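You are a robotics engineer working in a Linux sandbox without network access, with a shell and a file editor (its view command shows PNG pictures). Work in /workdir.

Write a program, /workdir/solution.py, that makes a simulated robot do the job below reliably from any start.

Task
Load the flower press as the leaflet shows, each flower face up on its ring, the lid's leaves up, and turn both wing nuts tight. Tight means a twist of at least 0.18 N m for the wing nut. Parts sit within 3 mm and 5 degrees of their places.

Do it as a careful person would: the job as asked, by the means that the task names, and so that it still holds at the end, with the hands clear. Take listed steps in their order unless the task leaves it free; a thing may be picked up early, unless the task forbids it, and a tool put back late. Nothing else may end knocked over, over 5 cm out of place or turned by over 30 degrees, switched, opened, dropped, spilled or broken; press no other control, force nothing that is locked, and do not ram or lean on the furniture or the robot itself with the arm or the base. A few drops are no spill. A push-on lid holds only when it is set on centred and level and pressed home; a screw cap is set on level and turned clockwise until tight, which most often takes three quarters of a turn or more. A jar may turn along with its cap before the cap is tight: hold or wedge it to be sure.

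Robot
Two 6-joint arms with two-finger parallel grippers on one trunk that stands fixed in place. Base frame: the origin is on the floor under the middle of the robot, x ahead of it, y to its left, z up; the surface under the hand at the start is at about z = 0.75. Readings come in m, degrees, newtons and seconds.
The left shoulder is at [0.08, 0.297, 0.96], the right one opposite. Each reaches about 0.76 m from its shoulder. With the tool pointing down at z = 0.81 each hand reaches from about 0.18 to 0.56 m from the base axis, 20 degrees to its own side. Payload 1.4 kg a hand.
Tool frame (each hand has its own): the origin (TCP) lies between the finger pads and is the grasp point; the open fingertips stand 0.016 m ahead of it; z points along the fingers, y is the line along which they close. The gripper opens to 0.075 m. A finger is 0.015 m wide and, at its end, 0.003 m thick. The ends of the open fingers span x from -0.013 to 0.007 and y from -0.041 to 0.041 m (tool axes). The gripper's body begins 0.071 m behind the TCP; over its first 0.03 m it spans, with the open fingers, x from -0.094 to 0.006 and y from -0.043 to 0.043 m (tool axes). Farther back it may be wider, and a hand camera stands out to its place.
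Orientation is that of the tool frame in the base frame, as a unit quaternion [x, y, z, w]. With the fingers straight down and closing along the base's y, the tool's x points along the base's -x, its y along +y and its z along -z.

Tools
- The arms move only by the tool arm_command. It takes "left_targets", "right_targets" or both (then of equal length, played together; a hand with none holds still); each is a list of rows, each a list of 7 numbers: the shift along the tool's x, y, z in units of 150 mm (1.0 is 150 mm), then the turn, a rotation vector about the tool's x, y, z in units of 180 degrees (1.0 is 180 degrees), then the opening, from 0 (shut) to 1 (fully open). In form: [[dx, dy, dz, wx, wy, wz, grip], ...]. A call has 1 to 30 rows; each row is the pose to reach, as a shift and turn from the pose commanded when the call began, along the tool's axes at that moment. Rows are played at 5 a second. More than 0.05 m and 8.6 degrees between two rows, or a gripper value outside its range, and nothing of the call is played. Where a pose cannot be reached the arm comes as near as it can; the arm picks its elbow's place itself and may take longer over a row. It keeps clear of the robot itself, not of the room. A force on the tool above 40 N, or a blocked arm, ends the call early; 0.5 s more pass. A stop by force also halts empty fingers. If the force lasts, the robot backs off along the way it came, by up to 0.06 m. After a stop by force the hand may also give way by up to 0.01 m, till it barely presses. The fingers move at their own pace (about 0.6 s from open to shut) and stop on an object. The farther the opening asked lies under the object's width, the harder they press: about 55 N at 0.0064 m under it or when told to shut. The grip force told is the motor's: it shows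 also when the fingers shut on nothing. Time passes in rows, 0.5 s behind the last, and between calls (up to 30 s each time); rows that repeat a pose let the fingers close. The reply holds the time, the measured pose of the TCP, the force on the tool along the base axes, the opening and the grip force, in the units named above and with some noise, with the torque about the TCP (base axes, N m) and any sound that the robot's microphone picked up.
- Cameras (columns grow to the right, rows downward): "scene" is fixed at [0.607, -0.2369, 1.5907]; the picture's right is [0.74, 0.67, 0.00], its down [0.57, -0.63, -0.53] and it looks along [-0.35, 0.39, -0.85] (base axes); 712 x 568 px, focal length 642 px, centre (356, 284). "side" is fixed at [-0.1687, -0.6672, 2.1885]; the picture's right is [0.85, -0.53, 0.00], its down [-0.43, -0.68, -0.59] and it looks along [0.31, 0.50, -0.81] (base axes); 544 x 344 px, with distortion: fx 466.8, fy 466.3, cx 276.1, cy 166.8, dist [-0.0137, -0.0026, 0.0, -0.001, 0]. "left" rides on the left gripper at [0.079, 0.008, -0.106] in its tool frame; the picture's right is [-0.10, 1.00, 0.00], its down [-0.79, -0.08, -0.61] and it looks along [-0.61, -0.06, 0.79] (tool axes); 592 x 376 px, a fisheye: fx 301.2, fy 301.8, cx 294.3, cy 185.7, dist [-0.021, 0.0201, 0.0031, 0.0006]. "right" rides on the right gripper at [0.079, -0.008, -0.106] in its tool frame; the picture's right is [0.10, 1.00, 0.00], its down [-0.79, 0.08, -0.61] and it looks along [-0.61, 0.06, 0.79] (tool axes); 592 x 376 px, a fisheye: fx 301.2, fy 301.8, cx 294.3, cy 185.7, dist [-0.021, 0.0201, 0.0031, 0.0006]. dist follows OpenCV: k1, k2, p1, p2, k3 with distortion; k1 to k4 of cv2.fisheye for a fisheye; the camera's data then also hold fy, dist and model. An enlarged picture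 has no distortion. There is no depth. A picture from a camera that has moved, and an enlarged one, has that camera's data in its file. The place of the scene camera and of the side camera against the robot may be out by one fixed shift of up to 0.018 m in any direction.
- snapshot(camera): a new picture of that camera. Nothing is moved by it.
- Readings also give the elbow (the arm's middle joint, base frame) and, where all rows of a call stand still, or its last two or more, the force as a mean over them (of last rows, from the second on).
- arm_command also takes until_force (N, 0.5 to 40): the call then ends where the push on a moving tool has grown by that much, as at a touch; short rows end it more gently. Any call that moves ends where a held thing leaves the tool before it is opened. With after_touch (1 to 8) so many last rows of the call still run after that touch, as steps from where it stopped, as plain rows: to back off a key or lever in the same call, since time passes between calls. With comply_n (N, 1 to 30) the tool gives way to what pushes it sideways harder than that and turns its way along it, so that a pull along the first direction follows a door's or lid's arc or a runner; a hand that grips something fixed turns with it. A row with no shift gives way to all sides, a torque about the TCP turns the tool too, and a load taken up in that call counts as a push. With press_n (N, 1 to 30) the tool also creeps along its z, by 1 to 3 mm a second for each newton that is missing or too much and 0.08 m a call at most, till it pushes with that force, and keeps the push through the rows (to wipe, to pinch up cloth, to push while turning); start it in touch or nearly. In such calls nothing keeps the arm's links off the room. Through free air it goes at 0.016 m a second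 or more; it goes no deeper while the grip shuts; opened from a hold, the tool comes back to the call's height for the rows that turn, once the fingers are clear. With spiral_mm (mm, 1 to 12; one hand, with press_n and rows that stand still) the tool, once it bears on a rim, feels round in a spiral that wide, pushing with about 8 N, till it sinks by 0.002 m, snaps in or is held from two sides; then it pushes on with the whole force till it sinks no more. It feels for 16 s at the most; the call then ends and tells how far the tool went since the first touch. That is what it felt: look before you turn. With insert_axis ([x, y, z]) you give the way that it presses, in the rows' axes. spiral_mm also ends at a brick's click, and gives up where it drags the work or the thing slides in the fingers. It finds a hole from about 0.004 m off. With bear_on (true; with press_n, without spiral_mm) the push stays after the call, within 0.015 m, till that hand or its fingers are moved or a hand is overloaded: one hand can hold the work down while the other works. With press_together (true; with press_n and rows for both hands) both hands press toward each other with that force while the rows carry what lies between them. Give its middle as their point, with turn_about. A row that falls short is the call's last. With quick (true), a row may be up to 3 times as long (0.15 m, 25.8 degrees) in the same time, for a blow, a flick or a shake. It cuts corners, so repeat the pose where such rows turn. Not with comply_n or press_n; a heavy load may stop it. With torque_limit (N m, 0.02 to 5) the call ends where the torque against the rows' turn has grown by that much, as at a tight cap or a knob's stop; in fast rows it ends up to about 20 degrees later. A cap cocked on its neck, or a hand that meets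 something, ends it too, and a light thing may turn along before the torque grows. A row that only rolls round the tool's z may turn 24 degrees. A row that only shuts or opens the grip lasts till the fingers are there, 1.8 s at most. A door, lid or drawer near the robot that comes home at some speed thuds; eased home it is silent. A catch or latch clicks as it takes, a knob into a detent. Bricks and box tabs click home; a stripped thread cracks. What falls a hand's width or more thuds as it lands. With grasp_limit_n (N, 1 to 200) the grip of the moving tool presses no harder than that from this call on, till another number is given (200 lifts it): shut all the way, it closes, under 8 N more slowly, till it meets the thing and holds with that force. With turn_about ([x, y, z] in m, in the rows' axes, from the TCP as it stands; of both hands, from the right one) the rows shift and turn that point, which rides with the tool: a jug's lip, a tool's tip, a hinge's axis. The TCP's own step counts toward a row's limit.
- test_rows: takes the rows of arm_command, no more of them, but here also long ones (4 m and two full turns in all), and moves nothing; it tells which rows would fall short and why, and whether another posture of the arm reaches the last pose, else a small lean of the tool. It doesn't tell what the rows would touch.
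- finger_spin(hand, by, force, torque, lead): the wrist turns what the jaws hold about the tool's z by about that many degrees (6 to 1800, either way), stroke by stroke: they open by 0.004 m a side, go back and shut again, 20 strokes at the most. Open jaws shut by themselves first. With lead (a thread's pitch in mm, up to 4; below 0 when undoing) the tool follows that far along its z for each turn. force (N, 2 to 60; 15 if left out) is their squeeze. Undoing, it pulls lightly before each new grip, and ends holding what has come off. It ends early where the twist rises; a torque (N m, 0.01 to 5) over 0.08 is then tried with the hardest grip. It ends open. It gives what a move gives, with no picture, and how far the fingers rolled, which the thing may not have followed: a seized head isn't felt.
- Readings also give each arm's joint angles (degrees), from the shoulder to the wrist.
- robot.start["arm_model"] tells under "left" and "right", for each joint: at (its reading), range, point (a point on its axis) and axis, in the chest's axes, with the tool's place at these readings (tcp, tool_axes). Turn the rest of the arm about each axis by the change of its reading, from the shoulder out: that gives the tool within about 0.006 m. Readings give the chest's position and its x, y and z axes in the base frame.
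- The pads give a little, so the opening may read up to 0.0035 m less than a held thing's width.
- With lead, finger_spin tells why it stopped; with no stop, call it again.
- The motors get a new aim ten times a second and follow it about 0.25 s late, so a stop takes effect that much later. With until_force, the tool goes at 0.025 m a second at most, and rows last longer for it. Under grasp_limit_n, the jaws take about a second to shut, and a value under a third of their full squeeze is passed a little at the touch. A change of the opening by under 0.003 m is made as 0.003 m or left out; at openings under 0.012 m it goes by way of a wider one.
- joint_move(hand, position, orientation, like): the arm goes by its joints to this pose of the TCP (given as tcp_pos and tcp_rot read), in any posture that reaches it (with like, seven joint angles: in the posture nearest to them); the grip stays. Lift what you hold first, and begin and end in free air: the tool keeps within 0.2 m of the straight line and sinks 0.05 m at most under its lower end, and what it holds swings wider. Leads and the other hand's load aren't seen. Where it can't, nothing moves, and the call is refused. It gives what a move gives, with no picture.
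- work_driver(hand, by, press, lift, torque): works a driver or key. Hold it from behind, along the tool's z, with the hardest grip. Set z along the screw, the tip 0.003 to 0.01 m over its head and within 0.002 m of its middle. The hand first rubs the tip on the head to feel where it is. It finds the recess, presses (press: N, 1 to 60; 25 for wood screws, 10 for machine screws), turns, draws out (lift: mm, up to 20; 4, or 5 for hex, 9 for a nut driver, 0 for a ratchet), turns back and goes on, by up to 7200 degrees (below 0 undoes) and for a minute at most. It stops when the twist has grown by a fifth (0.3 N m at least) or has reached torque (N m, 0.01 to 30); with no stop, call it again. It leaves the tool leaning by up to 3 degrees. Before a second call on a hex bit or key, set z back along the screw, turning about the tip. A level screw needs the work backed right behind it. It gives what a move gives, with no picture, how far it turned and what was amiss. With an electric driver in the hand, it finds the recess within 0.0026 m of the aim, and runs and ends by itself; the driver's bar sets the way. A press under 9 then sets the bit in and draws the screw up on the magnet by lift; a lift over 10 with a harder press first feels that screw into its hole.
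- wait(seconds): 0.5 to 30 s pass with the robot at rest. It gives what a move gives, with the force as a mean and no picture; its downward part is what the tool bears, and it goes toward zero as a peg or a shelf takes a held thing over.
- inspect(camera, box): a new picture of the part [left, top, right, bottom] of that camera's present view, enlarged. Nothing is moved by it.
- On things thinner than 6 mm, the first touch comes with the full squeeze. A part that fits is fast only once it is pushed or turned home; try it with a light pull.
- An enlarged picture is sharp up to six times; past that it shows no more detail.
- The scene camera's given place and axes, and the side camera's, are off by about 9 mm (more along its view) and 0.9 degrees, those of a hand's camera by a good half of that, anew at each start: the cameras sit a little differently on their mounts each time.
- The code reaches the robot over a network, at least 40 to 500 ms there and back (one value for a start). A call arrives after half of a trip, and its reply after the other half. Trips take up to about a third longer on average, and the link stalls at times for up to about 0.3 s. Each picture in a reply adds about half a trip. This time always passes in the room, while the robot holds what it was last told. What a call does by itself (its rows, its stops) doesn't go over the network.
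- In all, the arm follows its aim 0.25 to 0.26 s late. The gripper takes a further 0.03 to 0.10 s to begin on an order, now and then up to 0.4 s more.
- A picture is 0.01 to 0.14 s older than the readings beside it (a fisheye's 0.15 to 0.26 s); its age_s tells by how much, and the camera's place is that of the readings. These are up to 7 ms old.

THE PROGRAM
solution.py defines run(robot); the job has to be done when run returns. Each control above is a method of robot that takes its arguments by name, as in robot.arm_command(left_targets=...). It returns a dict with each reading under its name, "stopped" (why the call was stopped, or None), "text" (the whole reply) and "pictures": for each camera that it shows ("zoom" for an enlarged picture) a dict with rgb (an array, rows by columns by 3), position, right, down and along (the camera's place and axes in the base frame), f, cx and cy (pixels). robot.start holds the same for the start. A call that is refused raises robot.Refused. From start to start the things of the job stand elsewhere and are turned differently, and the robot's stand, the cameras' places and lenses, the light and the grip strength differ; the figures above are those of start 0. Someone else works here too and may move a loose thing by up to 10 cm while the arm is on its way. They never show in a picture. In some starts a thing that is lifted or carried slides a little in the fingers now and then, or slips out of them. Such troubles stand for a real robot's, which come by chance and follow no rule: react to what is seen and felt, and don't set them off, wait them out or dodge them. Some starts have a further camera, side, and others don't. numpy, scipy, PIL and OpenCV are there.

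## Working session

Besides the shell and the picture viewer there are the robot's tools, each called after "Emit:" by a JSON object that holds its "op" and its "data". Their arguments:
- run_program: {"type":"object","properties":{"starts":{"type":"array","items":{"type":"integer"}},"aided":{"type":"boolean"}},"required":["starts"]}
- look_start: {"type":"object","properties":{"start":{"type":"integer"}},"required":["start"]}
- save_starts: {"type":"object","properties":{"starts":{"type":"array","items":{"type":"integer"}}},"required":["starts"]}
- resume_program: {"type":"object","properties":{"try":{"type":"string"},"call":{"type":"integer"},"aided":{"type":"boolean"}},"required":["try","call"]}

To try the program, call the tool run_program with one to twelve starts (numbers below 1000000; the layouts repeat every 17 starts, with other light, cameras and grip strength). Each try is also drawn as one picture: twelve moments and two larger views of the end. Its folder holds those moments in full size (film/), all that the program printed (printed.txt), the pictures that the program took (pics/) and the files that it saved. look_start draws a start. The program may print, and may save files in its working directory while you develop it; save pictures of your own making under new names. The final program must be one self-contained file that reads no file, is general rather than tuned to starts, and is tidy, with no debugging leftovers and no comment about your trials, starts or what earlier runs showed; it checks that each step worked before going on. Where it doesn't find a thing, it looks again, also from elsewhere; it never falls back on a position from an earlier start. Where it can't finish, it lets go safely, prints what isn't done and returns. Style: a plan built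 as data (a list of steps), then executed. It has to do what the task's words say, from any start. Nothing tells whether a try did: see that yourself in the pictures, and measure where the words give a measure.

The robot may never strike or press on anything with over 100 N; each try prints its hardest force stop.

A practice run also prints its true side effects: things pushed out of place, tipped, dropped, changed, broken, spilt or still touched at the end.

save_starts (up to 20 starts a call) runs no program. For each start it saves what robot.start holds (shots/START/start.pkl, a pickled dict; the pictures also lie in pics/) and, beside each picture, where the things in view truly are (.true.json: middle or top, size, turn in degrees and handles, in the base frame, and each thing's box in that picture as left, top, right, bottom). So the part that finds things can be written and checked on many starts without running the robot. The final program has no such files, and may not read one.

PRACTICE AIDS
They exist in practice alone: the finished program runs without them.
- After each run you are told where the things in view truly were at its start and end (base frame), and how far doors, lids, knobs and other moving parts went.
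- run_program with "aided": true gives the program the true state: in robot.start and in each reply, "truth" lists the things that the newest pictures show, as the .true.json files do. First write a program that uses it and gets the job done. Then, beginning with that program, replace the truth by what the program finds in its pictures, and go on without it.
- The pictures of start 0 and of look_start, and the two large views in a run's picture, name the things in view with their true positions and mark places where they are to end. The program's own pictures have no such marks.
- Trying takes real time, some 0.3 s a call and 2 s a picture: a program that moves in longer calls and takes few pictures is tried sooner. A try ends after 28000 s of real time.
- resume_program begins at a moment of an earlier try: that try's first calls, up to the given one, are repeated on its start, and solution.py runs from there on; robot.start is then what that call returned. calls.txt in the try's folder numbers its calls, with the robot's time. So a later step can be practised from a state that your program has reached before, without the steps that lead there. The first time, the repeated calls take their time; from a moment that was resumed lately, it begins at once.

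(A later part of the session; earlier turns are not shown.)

```bash
cd /workdir && cat src/a_geometry.py src/b_edges.py
```

```text
"""Loads the flower press as its leaflet shows and turns both wing nuts tight.

The arms' readings are some degrees off, so every picture of a hand camera feeds one filter that
holds the errors of both arms and the poses of the things. Lengths are in m, angles in degrees.
"""
import contextlib
import functools
import itertools
import time

import cv2
import numpy as np
from scipy import ndimage
from scipy.optimize import least_squares
from scipy.spatial.transform import Rotation

MM = 1e-3
UP = np.array([0.0, 0.0, 1.0])


class Setback(Exception):
    """A step did not come off, but may if it is tried again."""


# ------------------------------------------------------------------------------------- geometry

def turn(axis, angle):
    angle = np.radians(np.asarray(angle, float))
    i, j = (axis + 1) % 3, (axis + 2) % 3
    R = np.zeros(angle.shape + (3, 3))
    R[..., axis, axis] = 1
    R[..., i, i] = R[..., j, j] = np.cos(angle)
    R[..., j, i], R[..., i, j] = np.sin(angle), -np.sin(angle)
    return R


def rx(angle):
    return turn(0, angle)


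def ry(angle):
    return turn(1, angle)


def rz(angle):
    return turn(2, angle)


def rot(vector):
    return Rotation.from_rotvec(vector, degrees=True).as_matrix()


def rotvec(R):
    return Rotation.from_matrix(R).as_rotvec(degrees=True)


def vec(x, y, z):
    return np.stack(np.broadcast_arrays(x, y, z), -1).astype(float)


def norm(v):
    return np.linalg.norm(v, axis=-1)


def unit(v):
    return v / (norm(v)[..., None] + 1e-12)


def wrap(angle, period=360):
    return (angle + period / 2) % period - period / 2


def pose(R=np.eye(3), p=(0, 0, 0)):
    p = np.asarray(p, float)
    T = np.zeros(np.broadcast_shapes(R.shape[:-2], p.shape[:-1]) + (4, 4))
    T[..., :3, :3], T[..., :3, 3], T[..., 3, 3] = R, p, 1
    return T


def shift(x=0.0, y=0.0, z=0.0):
    return pose(p=vec(x, y, z))


def inv(T):
    R = np.swapaxes(T[..., :3, :3], -1, -2)
    return pose(R, -(R @ T[..., :3, 3:])[..., 0])


def apply(T, points):
    moved = np.asarray(points, float) @ np.swapaxes(T[..., :3, :3], -1, -2)
    return moved + (T[..., :3, 3] if np.ndim(points) == 1 else T[..., None, :3, 3])


def twist(v):
    return pose(rot(v[..., 3:]), v[..., :3])


def untwist(T):
    return np.concatenate([T[..., :3, 3], rotvec(T[..., :3, :3])], -1)


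def nudged(T, v):
    """T shifted along the world's axes and turned about them, through its own origin."""
    return pose(rot(v[..., 3:]) @ T[..., :3, :3], T[..., :3, 3] + v[..., :3])


def gap(A, B):
    """The nudge that takes A to B."""
    R = B[..., :3, :3] @ np.swapaxes(A[..., :3, :3], -1, -2)
    return np.concatenate([B[..., :3, 3] - A[..., :3, 3], rotvec(R)], -1)


def yaw_of(T):
    return np.degrees(np.arctan2(T[..., 1, 0], T[..., 0, 0]))


def lean_of(T):
    return np.degrees(np.arccos(np.clip(T[..., 2, 2], -1, 1)))


def upright(T):
    return pose(rz(yaw_of(T)), T[:3, 3])


def grid(*axes):
    """Every combination of the values, as one array for each axis."""
    return np.array(list(itertools.product(*axes)), float).T


def on_level(camera, rays, height):
    """Where the camera's rays meet the level plane at this height."""
    rays = rays @ camera[:3, :3].T
    return camera[:3, 3] + rays * (camera[2, 3] - height) / np.maximum(-rays[..., 2:], 0.02)


DOWN = np.diag([-1.0, 1.0, -1.0])


def hand(p, heading=0.0, tilt=0.0, roll=0.0):
    """A tool pose. The camera looks toward the heading, and a tilt points the fingers that way."""
    return pose(rz(heading) @ DOWN @ ry(-np.asarray(tilt)) @ rx(roll), p)


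# ----------------------------------------------------------------------------------- kinematics

SHOULDER, UPPER_ARM, FOREARM, FOREARM_BEND, WRIST_LINK = 0.02, 0.264, 0.2523, 13.76, 0.074
WRIST_TO_TCP = np.array([0.044, 0, 0.1663])
JOINT_RANGE = np.array([[-110, -80, 22, -88, -88, -118], [110, 118, 172, 88, 88, 118]])


def forward(q):
    """The tool's pose against the shoulder."""
    links = np.radians(np.cumsum(q[..., 1:4], -1) - [0, FOREARM_BEND, 0])
    lengths = np.array([UPPER_ARM, FOREARM, WRIST_LINK])
    wrist = vec(SHOULDER + np.sin(links) @ lengths, 0, np.cos(links) @ lengths)
    R = ry(q[..., 1:4].sum(-1) - 180) @ rx(q[..., 4]) @ rz(q[..., 5]) @ DOWN
    return pose(rz(q[..., 0])) @ pose(R, wrist + R @ WRIST_TO_TCP)


def inverse(T):
    """The joint angles, elbow up. Beyond the arm's reach the elbow comes out straight."""
    wrist = apply(T, -WRIST_TO_TCP)
    swing = np.degrees(np.arctan2(wrist[..., 1], wrist[..., 0]))
    M = rz(-swing) @ T[..., :3, :3] @ DOWN
    pitch = np.arctan2(M[..., 0, 2], M[..., 2, 2])
    r = norm(wrist[..., :2]) - SHOULDER + WRIST_LINK * np.sin(pitch)
    z = wrist[..., 2] + WRIST_LINK * np.cos(pitch)
    cosine = (r * r + z * z - UPPER_ARM ** 2 - FOREARM ** 2) / (2 * UPPER_ARM * FOREARM)
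    bend = np.arccos(np.clip(cosine, -1, 1))
    upper = np.arctan2(r, z) - np.arctan2(FOREARM * np.sin(bend),
                                          UPPER_ARM + FOREARM * np.cos(bend))
    elbow = bend + np.radians(FOREARM_BEND)
    rest = [upper, elbow, np.pi + pitch - upper - elbow, np.arcsin(np.clip(-M[..., 1, 2], -1, 1)),
            np.arctan2(M[..., 1, 0], M[..., 1, 1])]
    return np.stack([swing, *np.degrees(rest)], -1)


def droop(q):
    """How far the hand's weight bends the wrist joints beyond their readings."""
    pitch, side = np.radians(q[..., 1:4].sum(-1) - 180), np.radians(q[..., 4])
    bent = np.zeros(q.shape)
    bent[..., 3] = -0.75 * np.sin(pitch) * (0.5 + 0.5 * np.cos(side))
    bent[..., 4] = -0.66 * np.sin(side) * np.cos(pitch)
    return bent


def spread_of(*deviations):
    return np.diag(np.square(deviations))


class Belief:
    """An extended Kalman filter whose state grows by slots."""

    def __init__(self):
        self.x, self.P = np.zeros(0), np.zeros((0, 0))

    def add(self, mean, spread):
        slot = len(self.x) + np.arange(len(spread))
        self.x, self.P = np.pad(self.x, (0, len(slot))), np.pad(self.P, (0, len(slot)))
        self.reset(slot, mean, spread)
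        return slot

    def reset(self, slot, mean, spread):
        self.P[slot], self.P[:, slot] = 0, 0
        self.x[slot], self.P[slot, slot] = mean, np.square(spread)

    def linearise(self, slot, model, x):
        values = model(x[slot] + 1e-6 * np.vstack([np.zeros(len(slot)), np.eye(len(slot))]))
        return values[0], (values[1:] - values[0]).T / 1e-6

    def covariance(self, slot, model):
        J = self.linearise(slot, model, self.x)[1]
        return J @ self.P[np.ix_(slot, slot)] @ J.T

    def update(self, slot, residual, noise, gate=np.inf):
        """Brings the residual toward zero, unless that is too much of a surprise."""
        x = self.x
        for _ in range(3):
            r, J = self.linearise(slot, residual, x)
            r = r - J @ (x - self.x)[slot]
            cross = self.P[:, slot] @ J.T
            weight = np.linalg.inv(J @ cross[slot] + noise)
            x = self.x - cross @ weight @ r
        self.surprise = r @ weight @ r
        if self.surprise > gate:
            return False
        P = self.P - cross @ weight @ cross.T
        self.x, self.P = x, (P + P.T) / 2
        return True

# ------------------------------------------------------------------------ edge models of things
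# A model maps the eye's place to the edge points seen from there: point, tangent, kind, weight.

OUTLINE, MARK, STROKE = 0, 1, 2
STUD = 79.3 * MM
RING = 44.1 * MM
STUD_HEIGHT = 34 * MM


def segment(a, b, count, kind=OUTLINE):
    a, b = np.asarray(a, float), np.asarray(b, float)
    points = a + (b - a) * ((np.arange(count) + 0.5) / count)[:, None]
    return np.column_stack([points, np.tile([*unit(b - a), kind, 1], (count, 1))])


def circle(centre, radius, count, kind=OUTLINE, weight=1.0):
    t = np.arange(count) * 2 * np.pi / count
    return np.column_stack([centre + radius * vec(np.cos(t), np.sin(t), 0),
                            vec(-np.sin(t), np.cos(t), 0), np.tile([kind, weight], (count, 1))])


def slab_edges(eye, top, bottom):
    """The long edges of a block that has these corners of its top and of its bottom face."""
    signs = np.array([[-1, -1, 1], [1, -1, 1], [1, 1, 1], [-1, 1, 1]])
    sides = []
    for a, b in zip(signs, np.roll(signs, -1, 0)):
        count = int(22 * norm((b - a) * top) / top[0])
        sides.append(segment(a * top, b * top, count))
        if np.cross(b - a, UP) @ (eye - a * bottom) > 0:
            sides.append(segment(a * bottom, b * bottom, count))
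    return np.vstack(sides)


def stud_edges(eye, foot_height):
    edges = []
    for foot in vec([-STUD, STUD], 0, foot_height):
        across = 3 * MM * unit(np.cross(UP, eye - foot))
        bare = STUD_HEIGHT - MM - foot_height
        edges += [segment(foot + side, foot + side + UP * bare, int(bare / 0.004) + 1, MARK)
                  for side in (across, -across)]
    return np.vstack(edges)


def leaf_edges():
    edges = [circle(np.zeros(3), 5.4 * MM, 12, MARK)]
    for sx, sy, x in grid((-1, 1), (-1, 1), (11.3, 24.5, 37.7)).T:
        leaf = (vec([0, 8.6, 11.6, 3], [0, 5.6, 15.7, 10.2], 0) + [x, 0, 0]) * [sx, sy, 1] * MM
        edges += [segment(0.8 * a + 0.2 * b, 0.2 * a + 0.8 * b, 1, MARK)
                  for a, b in zip(leaf, np.roll(leaf, -1, 0))]
    return np.vstack(edges)


HOLES = np.vstack([circle(vec(x, 0, -0.5 * MM), 3.3 * MM, 12, weight=0.5) for x in (-STUD, STUD)])
RINGS = np.vstack([circle(vec(x, 0, 0), 17.8 * MM, 28, STROKE) for x in (-RING, 0, RING)])
LEAVES = leaf_edges()
FINGER = MM * np.array([[6, 23.1, -50], [5.75, 7.36, -11.9], [5.63, 2.66, 14.46],
                        [5.39, 1.72, 15.46], [4.63, 0.2, 15.5], [-5.92, 0.2, 15.3],
                        [-18.4, 0.13, 0.2], [-38.65, 1.5, -22.25]])
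FINGERTIP = 15.5 * MM


def finger_edges(width):
    edges = []
    for side in (1, -1):
        line = (FINGER + [0, width / 2, 0]) * [1, side, 1]
        edges += [segment(*piece) for piece in zip(line, line[1:], (14, 12, 3, 3, 8, 8, 10))]
    return np.vstack(edges)


# ------------------------------------------------------------------------------------- pictures

HUES = {"pink": (1.24, -0.21), "yellow": (0.65, 1.98), "purple": (0.95, -0.81)}


def slopes(colours):
    """The products of a picture's slopes along its two axes, summed over the colours."""
    x, y = (cv2.Sobel(colours, -1, *order, scale=1 / 8) for order in ((1, 0), (0, 1)))
    return (x * x).sum(-1), (x * y).sum(-1), (y * y).sum(-1)


class Picture:
    """An enlarged, and so undistorted, picture of a hand camera."""

    def __init__(self, data):
        self.rgb, self.f = data["rgb"], data["f"]
        self.centre = np.array([data["cx"], data["cy"]]) - 0.5
        axes = np.column_stack([data["right"], data["down"], data["along"]])
        self.told = pose(Rotation.from_matrix(axes).as_matrix(), data["position"])
        log = np.log(cv2.GaussianBlur(self.rgb.astype(np.float32), (0, 0), 0.7) + 12)
        self.colour = np.dstack([log.mean(2), 1.5 * (log[..., 0] - log[..., 1]),
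                                 1.5 * (log[..., 1] - log[..., 2])])
        self.hidden = np.zeros(self.rgb.shape[:2], np.uint8)

    def pixel(self, points):
        return self.f * points[..., :2] / np.maximum(points[..., 2:], 1e-3) + self.centre

    def ray(self, pixels):
        offset = (pixels - self.centre) / self.f
        return unit(vec(offset[..., 0], offset[..., 1], 1))

    def sample(self, image, pixels, mode=cv2.INTER_LINEAR):
        flat = np.float32(pixels).reshape(-1, pixels.shape[-2], 2)
        values = cv2.remap(image, flat, None, mode, borderMode=cv2.BORDER_REPLICATE)
        return values.reshape(pixels.shape[:-1] + image.shape[2:])

    def sees(self, pixels):
        inside = ((pixels >= 3) & (pixels < np.array(self.hidden.shape[::-1]) - 4)).all(-1)
        return inside & (self.sample(self.hidden, pixels, cv2.INTER_NEAREST) == 0)

    def hide(self, points, rim=3):
        """Marks the convex hull of these points (camera frame) as not to be used."""
        hull = cv2.convexHull(np.int32(np.clip(self.pixel(points).round(), -2e4, 2e4)))
        cv2.fillConvexPoly(self.hidden, hull, 1)
        cv2.polylines(self.hidden, [hull], True, 1, 2 * rim)

    def hide_fingers(self, mount, width):
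        back = [[-0.06, 0.003, -0.04], [0.006, 0.003, -0.06], [0.006, 0.027, -0.06]]
        for side in (1, -1):
            finger = (np.vstack([FINGER, back]) + [0, width / 2, 0]) * [1, side, 1]
            self.hide(apply(inv(mount), finger))
        self.hide(apply(inv(mount), grid([0.006], (-0.09, 0.09), (-0.053, -0.13)).T))

    def board_mask(self):
        blueness = cv2.blur(-self.colour[..., 1] - self.colour[..., 2], (3, 3))
        blueness[self.hidden > 0] = -1
        typical = np.median(blueness[blueness > min(0.1, np.percentile(blueness, 95))])
        patches, count = ndimage.label(ndimage.binary_opening(blueness > 0.5 * typical - 0.1,
                                                              iterations=2))
        areas = np.bincount(patches.ravel())
        areas[0] = 0
        return (areas > 0.1 * areas.max())[patches]

    def board_colour(self):
        return np.median(self.colour[self.board_mask()][::7], 0)

    def flattened(self, plane, half_x, half_y, cell):
        """The picture laid on a plane: places in it, colours against the board's, and cover."""
        places = vec(*np.meshgrid(np.arange(-half_x, half_x, cell),
                                  np.arange(-half_y, half_y, cell), indexing="ij"), 0)
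        points = apply(plane, places)
        pixels = self.pixel(points)
        colours = self.sample(self.colour, pixels) - self.board_colour
        return places, colours, self.sees(pixels) & (points[..., 2] > 0.02)

    def rosette(self, plane, colour, half_x, half_y, cell):
        """The place on a plane of a ring of petals of this colour, if there is one."""
        places, colours, covered = self.flattened(plane, half_x, half_y, cell)
        unlike = {name: norm((colours[..., 1:] - hue) / [0.45, 0.55]) for name, hue in HUES.items()}
        petal = covered & (unlike[colour] < 1) & (unlike[colour] <= np.min([*unlike.values()], 0))
        size = int(0.021 / cell)
        radius = cell * np.hypot(*np.mgrid[-size:size + 1, -size:size + 1])

        def share(inner, outer):
            ring = np.float32((radius >= inner) & (radius < outer))
            count, cover = (cv2.filter2D(np.float32(image), -1, ring, borderType=0)
                            for image in (petal, covered))
            return count / np.maximum(cover, 0.4 * ring.sum())

        score = share(0.005, 0.0145) - share(0.0145, 0.02) - 0.3 * share(0, 0.0045)
        if score.max() < 0.35:
            return None
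        peak = places[np.unravel_index(score.argmax(), score.shape)]
        return places[(score > score.max() - 0.03) & (norm(places - peak) < 0.004)].mean(0)

    def lettered(self, plane):
        """Whether the strip along a plane's x is more streaked in its middle than at its ends."""
        places, colours, covered = self.flattened(plane, 0.09, 0.0035, 0.3 * MM)
        light, outward = colours[..., 0].mean(1), abs(places[:, 0, 0])
        streaks = abs(light - ndimage.gaussian_filter1d(light, 8))
        middle, ends = covered.all(1) & (outward < 0.045), covered.all(1) & (outward > 0.055)
        if min(middle.sum(), ends.sum()) < 80:
            raise Setback("the side of the base is not in view")
        return streaks[middle].mean() > 0.008 + 1.4 * streaks[ends].mean()

    def project(self, T, edges):
        """The edge points of a model at T: their places in the camera, pixels and normals."""
        points = apply(T, edges[:, :3])
        pixels = self.pixel(points)
        ahead = self.pixel(points + 1e-4 * edges[:, 3:6] @ T[:3, :3].T)
        return points, pixels, unit(ahead - pixels)[:, ::-1] * [1, -1]

    def edge_maps(self, zoom):
        """For each of twelve directions, how clear an edge runs across it, in a shrunken picture."""
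        xx, xy, yy = slopes(cv2.resize(self.colour, None, fx=zoom, fy=zoom,
                                       interpolation=cv2.INTER_AREA))
        angles = np.arange(12)[:, None, None] * np.pi / 6
        across = np.sqrt(abs(xx + yy + (xx - yy) * np.cos(angles) + 2 * xy * np.sin(angles)) / 2)
        clear = np.maximum(across - 1.5 * np.roll(across, 6, 0) - 0.008, 0)
        clear = np.float32(clear / (clear + 0.025))
        hidden = cv2.resize(self.hidden, None, fx=zoom, fy=zoom, interpolation=cv2.INTER_AREA)
        return np.where(hidden > 0, np.float32(0.2), clear)

    def search(self, model, guesses, cell, reach):
        """Slides the model at each guess over the picture: the best scores, and the poses there."""
        depth = guesses[:, 2, 3].mean()
        zoom, reach = depth / (cell * self.f), int(reach / cell)
        rim = 2 * reach + 1
        maps = np.pad(self.edge_maps(zoom), [(0, 0), (rim, rim), (rim, rim)], constant_values=0.1)
        windows = np.lib.stride_tricks.sliding_window_view(maps, (rim, rim), (1, 2))
        scores, poses = np.zeros(len(guesses)), guesses.copy()
        for i, T in enumerate(guesses):
            _, pixels, normals = self.project(T, model(inv(T)[:3, 3]))
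            bins = np.round(np.arctan2(normals[:, 1], normals[:, 0]) * 12 / np.pi).astype(int) % 12
            corners = np.int32((pixels + 0.5) * zoom) + rim - reach
            corners = np.clip(corners, 0, np.array(windows.shape[2:0:-1]) - 1)
            weights = 1 / (((normals @ normals.T) ** 8).mean(1) + 0.03)
            score = np.average(windows[bins, corners[:, 1], corners[:, 0]], 0, weights)
            scores[i] = score.max()
            step = np.array(np.unravel_index(score.argmax(), score.shape))[::-1] - reach
            poses[i, :2, 3] += step * cell * T[2, 3] / depth
        return scores, poses

    def crossings(self, pixels, normals, kinds, reach):
        """The edges that cross each normal within reach: their offsets and their strengths."""
        steps = np.arange(-reach - 3, reach + 4.0)
        line = pixels[:, None] + normals[:, None] * steps[:, None]
        along = normals[:, None, ::-1] * [-1.5, 1.5]
        profile = sum(self.sample(self.colour, line + k * along) for k in (-1, 0, 1)) / 3
        light = profile[..., 0]
        stroke = 2 * (np.minimum(light[:, :-4], light[:, 4:]) - light[:, 2:-2])
        strength = np.where(kinds[:, None] == STROKE, np.maximum(stroke, 0),
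                            norm(profile[:, 3:-1] - profile[:, 1:-3]))
        a, b, c = strength[:, :-2], strength[:, 1:-1], strength[:, 2:]
        peak = (b >= a) & (b > c) & (b > 0.05)
        offsets = steps[3:-3] + peak * (a - c) / np.minimum(2 * (a - 2 * b + c), -1e-6)
        return offsets, b * peak


class Fit:
    """Draws an edge model onto the edges of a picture, from a guess of its pose in the camera.

    The spread is the covariance of the guess, and the result's information is that of the edges
    alone, both as twists in the thing's own frame.
    """

    def __init__(self, picture, model, guess, spread, reaches, slop=0.4 * MM):
        self.pose, self.match, self.seen, self.information = guess, 0.0, 0.0, np.zeros((6, 6))
        self.marked, prior = 0.0, np.linalg.inv(spread)
        for reach in reaches:
            edges = model(inv(self.pose)[:3, 3])
            points, pixels, normals = picture.project(self.pose, edges)
            shown = picture.sees(pixels) & (points[:, 2] > 0.02)
            if shown.sum() < 12:
                self.match = self.seen = 0.0
                return
            edges, pixels, normals = edges[shown], pixels[shown], normals[shown]
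            offsets, strength = picture.crossings(pixels, normals, edges[:, 6], reach)
            aims = (pixels * normals).sum(1)[:, None] + offsets
            merit = strength / (strength.max(1, keepdims=True) + 1e-9)
            merit = np.minimum(merit * np.minimum(1, strength / 0.15), 0.7)
            for scale in np.geomspace(0.7 * reach, max(0.5, 0.2 * reach), 4):
                points = apply(self.pose, edges[:, :3])
                misses = aims - (picture.pixel(points) * normals).sum(1)[:, None]
                weights = merit / (1 + (misses / scale) ** 2) ** 2
                best = np.arange(len(edges)), weights.argmax(1)
                misses, weights = misses[best], weights[best] * edges[:, 7]
                slope = np.column_stack([normals, -(normals * points[:, :2]).sum(1) / points[:, 2]])
                slope = slope * (picture.f / points[:, 2:]) @ self.pose[:3, :3]
                J = np.column_stack([slope, np.radians(np.cross(edges[:, :3], slope))])
                self.information = (J.T * weights) @ J
                pull = (J.T * weights) @ misses / scale ** 2
                pull += prior @ untwist(inv(self.pose) @ guess)
                step = np.linalg.solve(self.information / scale ** 2 + prior, pull)
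                self.pose = self.pose @ twist(step)
            self.seen = shown.mean()
            hit = (abs(misses) < 2 * scale + slop * picture.f / points[:, 2]) & (merit[best] > 0.15)
            self.match = hit.mean()
            marks = edges[:, 6] != OUTLINE
            self.marked = hit[marks].mean() if marks.sum() > 6 else 1.0

    @property
    def good(self):
        return self.match > 0.62 and self.marked > 0.45 and self.seen > 0.3
```

```bash
cd /workdir && cat src/c_arm.py
```

```text
# ----------------------------------------------------------------------------------------- arms

FULL_OPENING = 0.075
PLAY = [0.5 * MM] * 3 + [0.13] * 3
FRICTION = np.array([0.15, 0.36, 0.2, 0.2, 0.24, 0.2])
GENTLE, MODERATE, FIRM = 6, 25, 200
WIDE_VIEW, PICTURE_AGE = [90, 0, 500, 250], 0.3
FISHEYE_F, FISHEYE_CENTRE, FISHEYE_SIZE = 301.5, np.array([294, 186]), np.array([592, 376])


def hand_points(opening):
    """Points on the hand and the wrist, in the tool frame."""
    rim = MM * np.array([[6, 25, -55], [6, 8, -12], [6, 3, 15.5], [-6, 3, 15.5], [-20, 4, 0.5],
                         [-50, 8, -34.5], [-100, 12, -52.5], [-40, 25, -55]])
    outer = np.vstack([np.linspace(a, b, int(norm(b - a) / 0.005) + 2)
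                       for a, b in zip(rim, np.roll(rim, -1, 0))])
    finger = np.vstack([outer, outer * [1, 0, 1]]) + [0, opening / 2, 0]
    body = grid(np.linspace(-100, 6, 6), np.linspace(-55, 55, 6), (-55, -110)).T
    camera = grid((45, 92, 104), (-25, 0, 25), (-110, -131))[:, 2:].T
    camera = camera[(camera[:, 0] < 100) | (camera[:, 2] < -120)]
    wrist = grid((-125, -60, 0), (-45, 0, 45), (-150, -195, -240)).T
    return np.vstack([finger, finger * [1, -1, 1], MM * np.vstack([body, camera, wrist])])


def between(A, B, count):
    return nudged(A, np.linspace(0, 1, count)[:, None] * gap(A, B))


def paced(path, stride, swing):
    """Rows along a path that start and end gently, at most this stride and swing apart."""
    steps = gap(path[:-1], path[1:])
    effort = np.maximum(norm(steps[:, :3]) / stride, norm(steps[:, 3:]) / swing) + 1e-9
    count = int(np.ceil(effort.sum() + min(2.0, 0.5 * effort.sum())))
    pace = np.minimum(1, np.minimum(np.arange(1, count + 1), np.arange(count, 0, -1)) / 3)
    at = np.interp(np.cumsum(pace) / pace.sum() * effort.sum(), np.r_[0, np.cumsum(effort)],
                   np.arange(len(path)))
    index = np.minimum(at.astype(int), len(steps) - 1)
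    return nudged(path[index], (at - index)[:, None] * steps[index])


class Arm:
    """One arm. Poses given to it and told by it are true ones, as far as the belief knows."""

    def __init__(self, robot, belief, side):
        self.robot, self.belief, self.side = robot, belief, side
        self.sign = 1 if side == "left" else -1
        axis = robot.start["arm_model"][side]["point"][0]
        self.shoulder = pose(p=np.add(robot.start["chest position"], [axis[0], axis[1], 0]))
        errors = belief.add([0, 0.7, 0.7, 0, 0, 0, 0, 0, 0, 0, -1.3],
                            [0.5, 0.5, 0.5, 4.5, 1.2, 3.5, 0.018, 0.008, 0.006, 0.4, 0.4])
        self.play = belief.add(0, PLAY)
        self.slot = np.r_[errors, self.play]
        along = unit(vec(-0.6091, -0.0597 * self.sign, 0.7908))
        down = unit(np.cross(along, vec(-0.0973 * self.sign, 0.9952, 0)))
        self.told_mount = pose(np.column_stack([np.cross(down, along), down, along]),
                               [0.0796, 0.008 * self.sign, -0.1061])
        self.mount = self.told_mount
        self.reading = self.shoulder @ hand((0.33, 0, -0.06))
        belief.update(self.slot, lambda errors: gap(self.reading, self.true_pose(errors))[..., :3],
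                      spread_of(*[2.5 * MM] * 3))
        self.note(robot.start)
        self.command, self.command_weight = self.reading, 1.0
        self.opening, self.shyness, self.stirred = FULL_OPENING, 0.0, False
        self.held, self.hold, self.held_width = None, None, 0.0
        self.nut, self.astride = None, None

    def note(self, reply):
        turned = Rotation.from_quat(reply[self.side + "_tcp_rot"]).as_matrix()
        self.reading = pose(turned, reply[self.side + "_tcp_pos"])
        self.width = reply[self.side + "_grip_width"]
        self.force = np.array(reply[self.side + "_contact_force"])
        self.torque = np.array(reply[self.side + "_ft_torque"])

    def foot(self, errors):
        return self.shoulder @ twist(np.concatenate([errors[..., 6:11], 0 * errors[..., :1]], -1))

    def true_pose(self, errors):
        q = inverse(inv(self.shoulder) @ self.reading)
        return self.foot(errors) @ forward(q + errors[..., :6] + droop(q)) @ twist(errors[..., 11:])

    @property
    def pose(self):
        return self.true_pose(self.belief.x[self.slot])

    @property
    def camera(self):
        return self.pose @ self.mount

    def joints(self, T):
        """The joint readings at which the tool truly is at T."""
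        errors = self.belief.x[self.slot]
        q = inverse(inv(self.foot(errors)) @ T @ inv(twist(errors[11:]))) - errors[:6]
        return q - droop(q)

    def margins(self, T):
        """How many degrees each joint is from its limit. The true elbow may be the straighter."""
        q = self.joints(T)
        margins = np.minimum(q - JOINT_RANGE[0], JOINT_RANGE[1] - q)
        elbow = inverse(inv(self.shoulder) @ T)[..., 2]
        margins[..., 2] = np.minimum(margins[..., 2], elbow - JOINT_RANGE[0, 2])
        return margins

    def slack(self, T):
        """The least of the margins; below 0, T is out of reach."""
        return self.margins(T).min(-1)

    def blocks(self):
        """Middles and sizes of boxes that hold the hand, in the tool frame."""
        width = self.width / MM
        return MM * np.array([[[-7, 0, -5], [26, 16 + width, 42]],
                              [[-30, 0, -40], [72, 50 + width, 30]],
                              [[-47, 0, -82], [106, 110, 56]], [[52, 0, -120], [104, 50, 34]],
                              [[-62, 0, -190], [125, 90, 160]]])

    def send(self, commands, **options):
        """Plays command poses, as many calls as it takes. Returns why it was stopped, if it was."""
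        grip = float(np.clip(self.opening / FULL_OPENING, 0, 1))
        while len(commands):
            rows = untwist(inv(self.command) @ commands[:30])
            for before, turned in zip(rows[:, 3:], rows[1:, 3:]):
                if norm(turned - before) > 180:
                    turned -= 360 * unit(turned)
            targets = [[*row[:3] / 0.15, *row[3:] / 180, grip] for row in rows]
            reply = self.robot.arm_command(**{self.side + "_targets": np.array(targets).tolist()},
                                           **options)
            self.note(reply)
            self.command, commands = commands[len(rows) - 1], commands[len(rows):]
            short, self.stirred = "out of reach" in reply["text"], True
            if reply["stopped"] or short:
                self.command, self.command_weight = self.reading, 0.3
            if self.held and self.width < 0.4 * self.held_width:
                thing, self.held = self.held, None
                thing.lose(self.pose @ self.hold)
                self.grip(self.held_width)
                raise Setback(f"the {thing.name} has slipped out of the fingers")
            if short:
                self.shyness = min(self.shyness + 0.01, 0.03)
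                raise Setback(f"the {self.side} arm has fallen short of a pose")
            if reply["stopped"]:
                return reply["stopped"]
        return None

    def follow(self, rows, **options):
        """Moves through true poses. Each joint is aimed ahead of its place by its friction."""
        now, aimed = inverse(inv(self.shoulder) @ np.array([self.reading, self.command]))
        lead = np.clip(aimed - now, -2.5 * FRICTION, 2.5 * FRICTION)
        joints, commands = self.joints(rows), []
        for q, step in zip(joints, np.diff(joints, axis=0, prepend=[now])):
            way = np.sign(step)
            lead = lead + way * np.clip(FRICTION - way * lead, 0, 3 * abs(step))
            commands.append(self.shoulder @ forward(q + lead))
        return self.send(np.array(commands), **options)

    def learn(self, T):
        """Corrects the commanded pose, which is never told, by the miss of a free move to T."""
        self.command_weight = min(self.command_weight + 1, 8)
        self.command = nudged(self.command, gap(T, self.pose) / self.command_weight)

    def sweep(self, path):
        """A long move through free air."""
        rows = paced(path, *((0.04, 7.0) if self.held else (0.065, 14.0)))
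        stopped = self.follow(np.concatenate([rows, rows[-1:], rows[-1:]]), quick=not self.held)
        if stopped:
            raise Setback(f"the {self.side} arm was stopped on its way: {stopped}")
        self.learn(path[-1])

    def slide(self, T, stride=0.01, **options):
        """A short straight move."""
        rows = paced(between(self.pose, T, 6), stride, 4.0)
        return self.follow(rows if len(rows) > 4 else between(self.pose, T, 5)[1:], **options)

    def settle(self, T, across=MM, upright=2 * MM):
        """Goes to T, and again while the joints' sticking leaves the tool too far from it."""
        for attempt in range(9):
            miss, bound = gap(self.pose, T), 1 + attempt / 8
            if (norm(miss[:2]) < across * bound and abs(miss[2]) < upright * bound
                    and norm(miss[3:]) < (0.25 + 0.2 * across / MM) * bound):
                break
            self.slide(T, 0.004)
            self.learn(T)

    def stir(self, T, radius):
        """Circles twice round T, so that what is pressed on there finds its way in."""
        share = np.arange(1, 25) / 24
        radii = radius * np.minimum(1, 4 * np.minimum(share, 1 - share))
        self.follow(pose(p=radii[:, None] * rz(720 * share)[:, 0]) @ T)

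    def grip(self, opening, force=None):
        self.opening = opening
        self.send(np.array([self.command] * 2), **({"grasp_limit_n": force} if force else {}))

    def back_off(self):
        """Lets go of what the fingers steady or turn, and draws them back from it."""
        if self.astride:
            self.astride = None
            self.grip(FULL_OPENING)
            self.slide(self.pose @ shift(z=-0.05))

    def picture(self, around=None, radius=None):
        """The wide view, or a closer one of the ball of this radius around a point."""
        box = WIDE_VIEW
        if around is not None:
            point = apply(inv(self.camera), around)
            middle = FISHEYE_CENTRE + FISHEYE_F * np.arccos(unit(point)[2]) * unit(point[:2])
            half = np.clip(FISHEYE_F * np.arctan(radius / norm(point)), 50, 180)
            middle = np.clip(middle, half, FISHEYE_SIZE - half)
            box = np.r_[middle - half, middle + half].astype(int).tolist()
        if self.stirred:
            time.sleep(PICTURE_AGE)
        self.stirred = False
        picture = Picture(self.robot.inspect(camera=self.side, box=box)["pictures"]["zoom"])
        self.reading = picture.told @ inv(self.told_mount)
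        self.belief.reset(self.play, 0, PLAY)
        picture.hide_fingers(self.mount, self.width)
        return picture

    def hide_load(self, picture):
        if self.held:
            picture.hide(apply(inv(self.mount) @ self.hold, self.held.points()), rim=6)

    def find_mount(self, picture):
        """Finds where the camera sits on the hand, from the outline of the fingers."""
        hidden, picture.hidden = picture.hidden, 0 * picture.hidden
        fit = Fit(picture, lambda eye: finger_edges(self.width), inv(self.told_mount),
                  spread_of(*[0.005] * 3, *[0.23] * 3), (30, 20, 12, 8, 5, 3, 2))
        if fit.match > 0.5:
            self.mount = inv(fit.pose)
        picture.hide_fingers(self.mount, self.width)
        return fit.match
```

```bash
cd /workdir && cat src/d_things.py src/f_room.py
```

```text
# --------------------------------------------------------------------------------------- things

TABLE, BOARD_TOP, STAND_TOP, REST_TOP, PEG_TOP = 0.75, 0.759, 0.765, 0.775, 0.779
PETALS = 1.5 * MM
FLAT = np.array([0.03, 0.03, 0.3 * MM, 0.15, 0.15, 20])
SEATED = np.array([0.01, 0.01, 0.3 * MM, 0.7, 0.7, 10])
LEANING = np.array([0.01, 0.01, 0.5 * MM, 3, 3, 10])
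PUSHED = np.array([3 * MM, 3 * MM, 0, 0, 0, 2])
ON_STUD = np.array([MM, MM, MM, 1, 1, 5])
ANY_WAY = np.array([0.03, 0.03, 0.01, 15, 15, 20])


class Thing:
    """A rigid thing. Its frame lies in the middle of its top face, with x along its length."""
    FEET = rise = 0.0

    def __init__(self, belief, name, size, colour=None, marks=np.zeros((0, 8))):
        self.belief, self.name, self.size, self.marks = belief, name, np.array(size), marks
        self.colour, self.height = colour, self.size[2] + self.FEET
        self.slot = belief.add(0, FLAT)
        self.origin, self.last_seen, self.loaded = None, None, False

    def put(self, T, spread):
        self.origin = T
        self.belief.reset(self.slot, 0, spread)

    def lose(self, T=None):
        self.last_seen = self.pose if T is None else T
        self.origin = None

    def loosen(self, spread):
        """Allows for the thing having been pushed a little."""
        self.belief.P[self.slot, self.slot] += np.square(spread)

    @property
    def known(self):
        return self.origin is not None

    @property
    def pose(self):
        return nudged(self.origin, self.belief.x[self.slot])

    @property
    def middle(self):
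        return apply(self.pose, self.blocks()[0][0])

    def edges(self, eye):
        outline = slab_edges(eye, self.size * [0.5, 0.5, 0], self.size * [0.5, 0.5, -1])
        return np.vstack([outline, self.marks])

    def blocks(self):
        """Middles and sizes of the boxes that it is made of."""
        return [(-UP * self.size[2] / 2, self.size)]

    def fits(self, width):
        """Whether fingers that stand this far apart can be holding it."""
        return -0.005 < width - self.size[1] < 0.003

    def points(self):
        return np.vstack([middle + size * grid(np.linspace(-0.5, 0.5, 2 + int(size[0] / 0.012)),
                                               (-0.5, 0, 0.5), (-0.5, 0.5)).T
                          for middle, size in self.blocks()])


class Board(Thing):
    """The project board, x ahead, with the rest and the drying stand that are set on it."""
    REST = vec(0.005, 0.235, REST_TOP - BOARD_TOP), vec(0.27, 0.14, 0.016)
    STAND = vec(0.02, -0.27, 0.006), vec(0.22, 0.07, 0.006)
    PEGS = vec([-0.055, 0.02, 0.095], -0.27, PEG_TOP - BOARD_TOP)

    def blocks(self):
        sunk = UP * 3 * MM
        return [(-UP * self.size[2] / 2 - sunk, self.size)] + [
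            (top - UP * size[2] / 2 - sunk, size) for top, size in (self.REST, self.STAND)] + [
            (top - UP * 0.012, vec(0.016, 0.016, 0.014)) for top in self.PEGS]


class Base(Thing):
    """The base of the press, together with all that has been loaded onto it."""
    FEET = 0.004

    def __init__(self, *arguments):
        super().__init__(*arguments)
        self.cover, self.rise = self, 0.0
        self.filled = set()  # where along it a flower or a nut hides its marks

    def add_plate(self, plate, seat):
        plate.origin, plate.loaded = None, True
        self.rise = seat + plate.size[2]
        self.cover, self.colour, self.filled = plate, plate.colour, set()

    def edges(self, eye):
        outline = slab_edges(eye, vec(*self.cover.size[:2] / 2, self.rise),
                             self.size * [0.5, 0.5, -1])
        marks = self.cover.marks + np.r_[UP * self.rise, np.zeros(5)]
        edges = np.vstack([marks[abs(marks[:, 0]) < 0.07], stud_edges(eye, self.rise)])
        for x in self.filled:
            edges = edges[abs(edges[:, 0] - x) > 0.02]
        return np.vstack([outline, edges])

    def blocks(self):
        return [(UP * (self.rise - self.size[2]) / 2, self.size + UP * self.rise)] + [
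            (vec(x, 0, STUD_HEIGHT / 2), vec(0.007, 0.007, STUD_HEIGHT)) for x in (-STUD, STUD)]


class Flower(Thing):
    def __init__(self, belief, colour):
        super().__init__(belief, f"{colour} flower", (0.03, 0.03, 0.004), colour)


class Nut(Thing):
    """A wing nut. Its frame lies in the middle of its underside, with x along its wings."""
    FOOT, CROWN, BOSS, BORE, HALF_WING = MM * np.array([7.2, 5.8, 9.2, 3.95, 1.25])
    WING = MM * np.array([[5.9, 2.35], [10.97, 4.1], [17.07, 12.3], [16.84, 17.13], [13.57, 19.48],
                          [9.1, 17.12], [5.03, 9.07]])
    TIPS, LYING = 14.3 * MM, 112.0
    MIDDLE = vec(0, 0, 9.8 * MM)

    def __init__(self, belief):
        super().__init__(belief, "wing nut", (0.0341, 0.0144, 0.0195))
        self.tried = []  # the tool poses that have failed to pick it up
        around = np.arange(24) * np.pi / 12
        self.taper = (self.FOOT - self.CROWN) / self.BOSS
        cone = np.column_stack([vec(np.cos(around), np.sin(around), self.taper),
                                np.full(24, self.FOOT)])
        self.solids = [np.vstack([cone, [[0, 0, -1, 0], [0, 0, 1, self.BOSS]]])]
        rims = [circle(0 * UP, self.FOOT, 24), circle(self.BOSS * UP, self.CROWN, 18),
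                circle(0 * UP, self.BORE, 10), circle(self.BOSS * UP, self.BORE, 10)]
        outward = unit((np.roll(self.WING, -1, 0) - self.WING)[:, ::-1] * [1, -1])
        for side in (-1, 1):
            sides = np.column_stack([vec(side * outward[:, 0], 0, outward[:, 1]),
                                     (outward * self.WING).sum(1)])
            self.solids.append(np.vstack([sides, [[0, y, 0, self.HALF_WING] for y in (-1, 1)]]))
            for y in (-self.HALF_WING, self.HALF_WING):
                line = vec(side * self.WING[:, 0], y, self.WING[:, 1])
                rims += [segment(*piece) for piece in zip(line, line[1:], (3, 6, 3, 3, 3, 5))]
        self.rims = np.vstack(rims)

    def edges(self, eye):
        edges = [self.rims]
        cosine = (self.FOOT - self.taper * eye[2]) / (norm(eye[:2]) + 1e-9)
        if abs(cosine) < 1:
            for angle in np.arctan2(eye[1], eye[0]) + np.arccos(cosine) * np.array([-1, 1]):
                out = vec(np.cos(angle), np.sin(angle), 0)
                edges.append(segment(out * self.FOOT, out * self.CROWN + self.BOSS * UP, 5))
        edges = np.vstack(edges)
        for solid in self.solids:
            at_eye = solid[:, :3] @ eye - solid[:, 3] + 0.15 * MM
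            at_edge = edges[:, :3] @ solid[:, :3].T - solid[:, 3] + 0.15 * MM
            crossing = at_eye / (at_eye - at_edge + 1e-12)
            enters = np.where((at_eye > 0) & (at_edge <= 0), crossing, 0).max(1)
            leaves = np.where((at_eye <= 0) & (at_edge > 0), crossing, 1).min(1)
            edges = edges[(enters >= leaves) | ((at_eye > 0) & (at_edge > 0)).any(1)]
        return edges

    def blocks(self):
        return [(self.MIDDLE, vec(0.034, 0.004, 0.018)), (UP * 0.0046, vec(0.012, 0.012, 0.009))]

    def fits(self, width):
        return 0.005 < width < 0.037

    def variants(self, T, turned):
        """Poses that are turned from T about the middle, by up to this angle about each axis."""
        turns = rot(grid(*[np.arange(-turned, turned + 1, 12)] * 3).T)
        return T @ pose(turns, self.MIDDLE) @ pose(p=-self.MIDDLE)

    def resting(self, R, point, floor):
        """Poses in these attitudes, with the middle over the point, that touch the floor."""
        T = pose(R, point - R @ self.MIDDLE)
        return shift(z=floor - apply(T, self.rims[:, :3])[..., 2].min(-1)) @ T


# ---------------------------------------------------------------------- seeing and moving about

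SIGHT = vec(-0.2, 0, 0.98)
REACHES = (12, 8, 5, 3, 2)
NEARBY = MM * np.array([[0, 0], [3, 3], [-3, 3], [3, -3], [-3, -3]])
NUT_REACHES = (16, 12, 8, 6, 4, 3)
GLIMPSED, CONFIRMED, NUT_SCORE = 0.33, 0.37, 0.5
HOVER, STANDING = 0.028, 12
EASE = np.array([20, 20, 30, 12, 20, 12])


class Room:
    """The arms and the things, and how to look at them and move between them."""

    def __init__(self, robot):
        self.robot, self.belief = robot, Belief()
        belief = self.belief
        self.left, self.right = self.arms = [Arm(robot, belief, s) for s in ("left", "right")]
        self.board = Board(belief, "board", (0.34, 0.70, 0.009))
        self.board.put(shift(0.41, 0.05, BOARD_TOP), [0.08, 0.1, 1e-4, 0.02, 0.02, 5])
        self.base = Base(belief, "base", (0.19, 0.0553, 0.012), (0, 0.74, 0.77))
        self.white = Thing(belief, "white pad", (0.186, 0.0538, 0.005), (0.55, 0.36, 0.33),
                           np.vstack([HOLES, RINGS]))
        self.green = Thing(belief, "green pad", (0.186, 0.0538, 0.005), (0.23, 0, 0.47), HOLES)
        self.lid = Thing(belief, "lid", (0.19, 0.0553, 0.012), (0.29, 0.66, 0.72),
                         np.vstack([HOLES, LEAVES]))
        self.plates = [self.lid, self.green, self.white, self.base]
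        self.flowers = [Flower(belief, colour) for colour in HUES]
        self.nuts = [Nut(belief), Nut(belief)]
        self.things = [self.board, *self.plates, *self.flowers, *self.nuts]
        self.leads, self.blanks = [], []

    def other(self, arm):
        return self.right if arm is self.left else self.left

    def obstacles(self, arm, without=()):
        """Boxes that this arm has to keep out of: their poses and their half sizes."""
        x, y = self.board.pose[:2, 3]
        leaflet = pose(ry(25), (x + 0.195, y - 0.03, TABLE)) @ shift(0.05, 0, 0.15)
        boxes = [(shift(x, y, TABLE - 0.103), vec(2, 2, 0.2)), (leaflet, vec(0.1, 0.52, 0.3)),
                 (shift(x + 0.2, y + 0.62, TABLE), vec(0.4, 0.4, 0.34)),
                 (shift(z=0.7), vec(0.25, 1.0, 0.52) + 2 * arm.shyness)]
        for thing in self.things:
            if thing.known and thing not in without and thing is not arm.held:
                boxes += [(thing.pose @ pose(p=middle), size) for middle, size in thing.blocks()]
        other = self.other(arm)
        if other not in without:
            boxes += [(other.pose @ pose(p=middle), size) for middle, size in other.blocks()]
        return np.array([T for T, _ in boxes]), np.array([size for _, size in boxes]) / 2

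    def clearance(self, arm, poses, opening=None, without=(), load=True):
        """The room that is left round the hand at each pose. Its far parts are given more."""
        points = hand_points(arm.opening if opening is None else opening)
        spare = 0.06 * norm(points * [1, 0, 1] - UP * FINGERTIP)
        if load and arm.held:
            points = np.vstack([points, apply(arm.hold, arm.held.points())])
            spare = np.pad(spare, (0, len(points) - len(spare)))
        room = np.full(poses.shape[:-2], np.inf)
        for box, half in zip(*self.obstacles(arm, without)):
            local = abs(apply(inv(box) @ poses, points)) - half
            outside = np.maximum(np.maximum(local[..., 0], local[..., 1]), local[..., 2])
            room = np.minimum(room, (outside - spare).min(-1))
        return room

    def choose(self, arm, stages, cost, margin=0.0, tries=240, **conditions):
        """The cheapest candidate whose pose at every stage is in reach and clear: index and cost."""
        stages = np.stack(np.broadcast_arrays(*stages), 1)
        slack = arm.margins(stages)
        cost = cost + (np.maximum(0, 1 - slack / EASE) ** 2).sum(-1).max(-1)
        order = [i for i in np.argsort(cost) if slack[i].min() > 1.5][:tries]
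        for start in range(0, len(order), 12):
            batch = np.array(order[start:start + 12])
            clear = batch[self.clearance(arm, stages[batch], **conditions).min(1) > margin]
            if len(clear):
                return clear[0], cost[clear[0]]
        return None, np.inf

    @staticmethod
    def leg(arm, A, B):
        """From A to B in a straight line if the arm can, else by its joints."""
        q = np.linspace(arm.joints(A), arm.joints(B), 4 + int(norm(gap(A, B)[:3]) / 0.015
                                                              + norm(gap(A, B)[3:]) / 8))
        errors = arm.belief.x[arm.slot]
        path = arm.foot(errors) @ forward(q + errors[:6] + droop(q)) @ twist(errors[11:])
        straight = pose(path[:, :3, :3], np.linspace(A[:3, 3], B[:3, 3], len(q)))
        smooth = abs(np.diff(arm.joints(straight), axis=0)).max() < 25
        return straight if smooth and arm.slack(straight[1:-1]).min() > 0 else path

    @staticmethod
    def raised(arm, T, height):
        """T at this height or more, drawn in toward the shoulder where that needs it."""
        inward = unit((arm.shoulder[:3, 3] - T[:3, 3]) * [1, 1, 0])
        lifted = pose(T[:3, :3], T[:3, 3] + UP * max(0, height - T[2, 3])
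                      + inward * np.arange(0, 0.1, 0.01)[:, None])
        return lifted[np.argmax(np.minimum(arm.slack(lifted), 2))]

    def travel(self, arm, T):
        """Goes to T by the lowest way that is clear."""
        arm.back_off()
        start = arm.pose
        needed = min(0.008, self.clearance(arm, np.array([start, T])).min() - 0.001)
        routes = [[start, T]]
        for lift in (0, 0.015, 0.03, 0.05, 0.08, 0.12):
            height = max(start[2, 3], T[2, 3]) + lift
            routes.append([start, self.raised(arm, start, height), self.raised(arm, T, height), T])
        routes.append([*routes[-2][:2], hand((0.28, 0.25 * arm.sign, 0.95)), *routes[-2][2:]])
        for route in routes:
            path = np.concatenate([self.leg(arm, *ends) for ends in zip(route, route[1:])])
            if self.clearance(arm, path).min() > needed:
                return arm.sweep(path)
        raise Setback(f"the {arm.side} arm has no clear way")

    def park(self, arm):
        aside = hand((0.24, 0.40 * arm.sign, 0.98))
        if norm(gap(arm.pose, aside)[:3]) > 0.05:
            self.travel(arm, aside)

    def nearer(self, point):
        return self.left if point[1] > 0 else self.right

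    def view(self, arm, point, distance, heading=None, along=-UP):
        """Takes the camera to look at a point from about this far, the hand toward this heading."""
        self.park(self.other(arm))
        headings, tilts, rolls, scales = grid(range(-150, 151, 15), (-25, -12, 0, 12, 25),
                                              (-20, -10, 0, 10, 20), (0.9, 1, 1.15))
        poses = hand(np.zeros(3), headings, tilts, rolls)
        rays = apply(poses, SIGHT)
        poses[:, :3, 3] = point - (scales * distance)[:, None] * rays - apply(poses, arm.mount[:3, 3])
        cost = 10 * (1 - rays @ along) + 2 * abs(scales - 1)
        if heading is None:
            cost += (wrap(headings - yaw_of(arm.pose @ pose(DOWN))) / 150) ** 2
        else:
            cost += (wrap(headings - heading) / 40) ** 2
        best, _ = self.choose(arm, [poses], cost, margin=0.012)
        if best is None:
            raise Setback(f"the {arm.side} hand finds no place to look from")
        self.travel(arm, poses[best])
```

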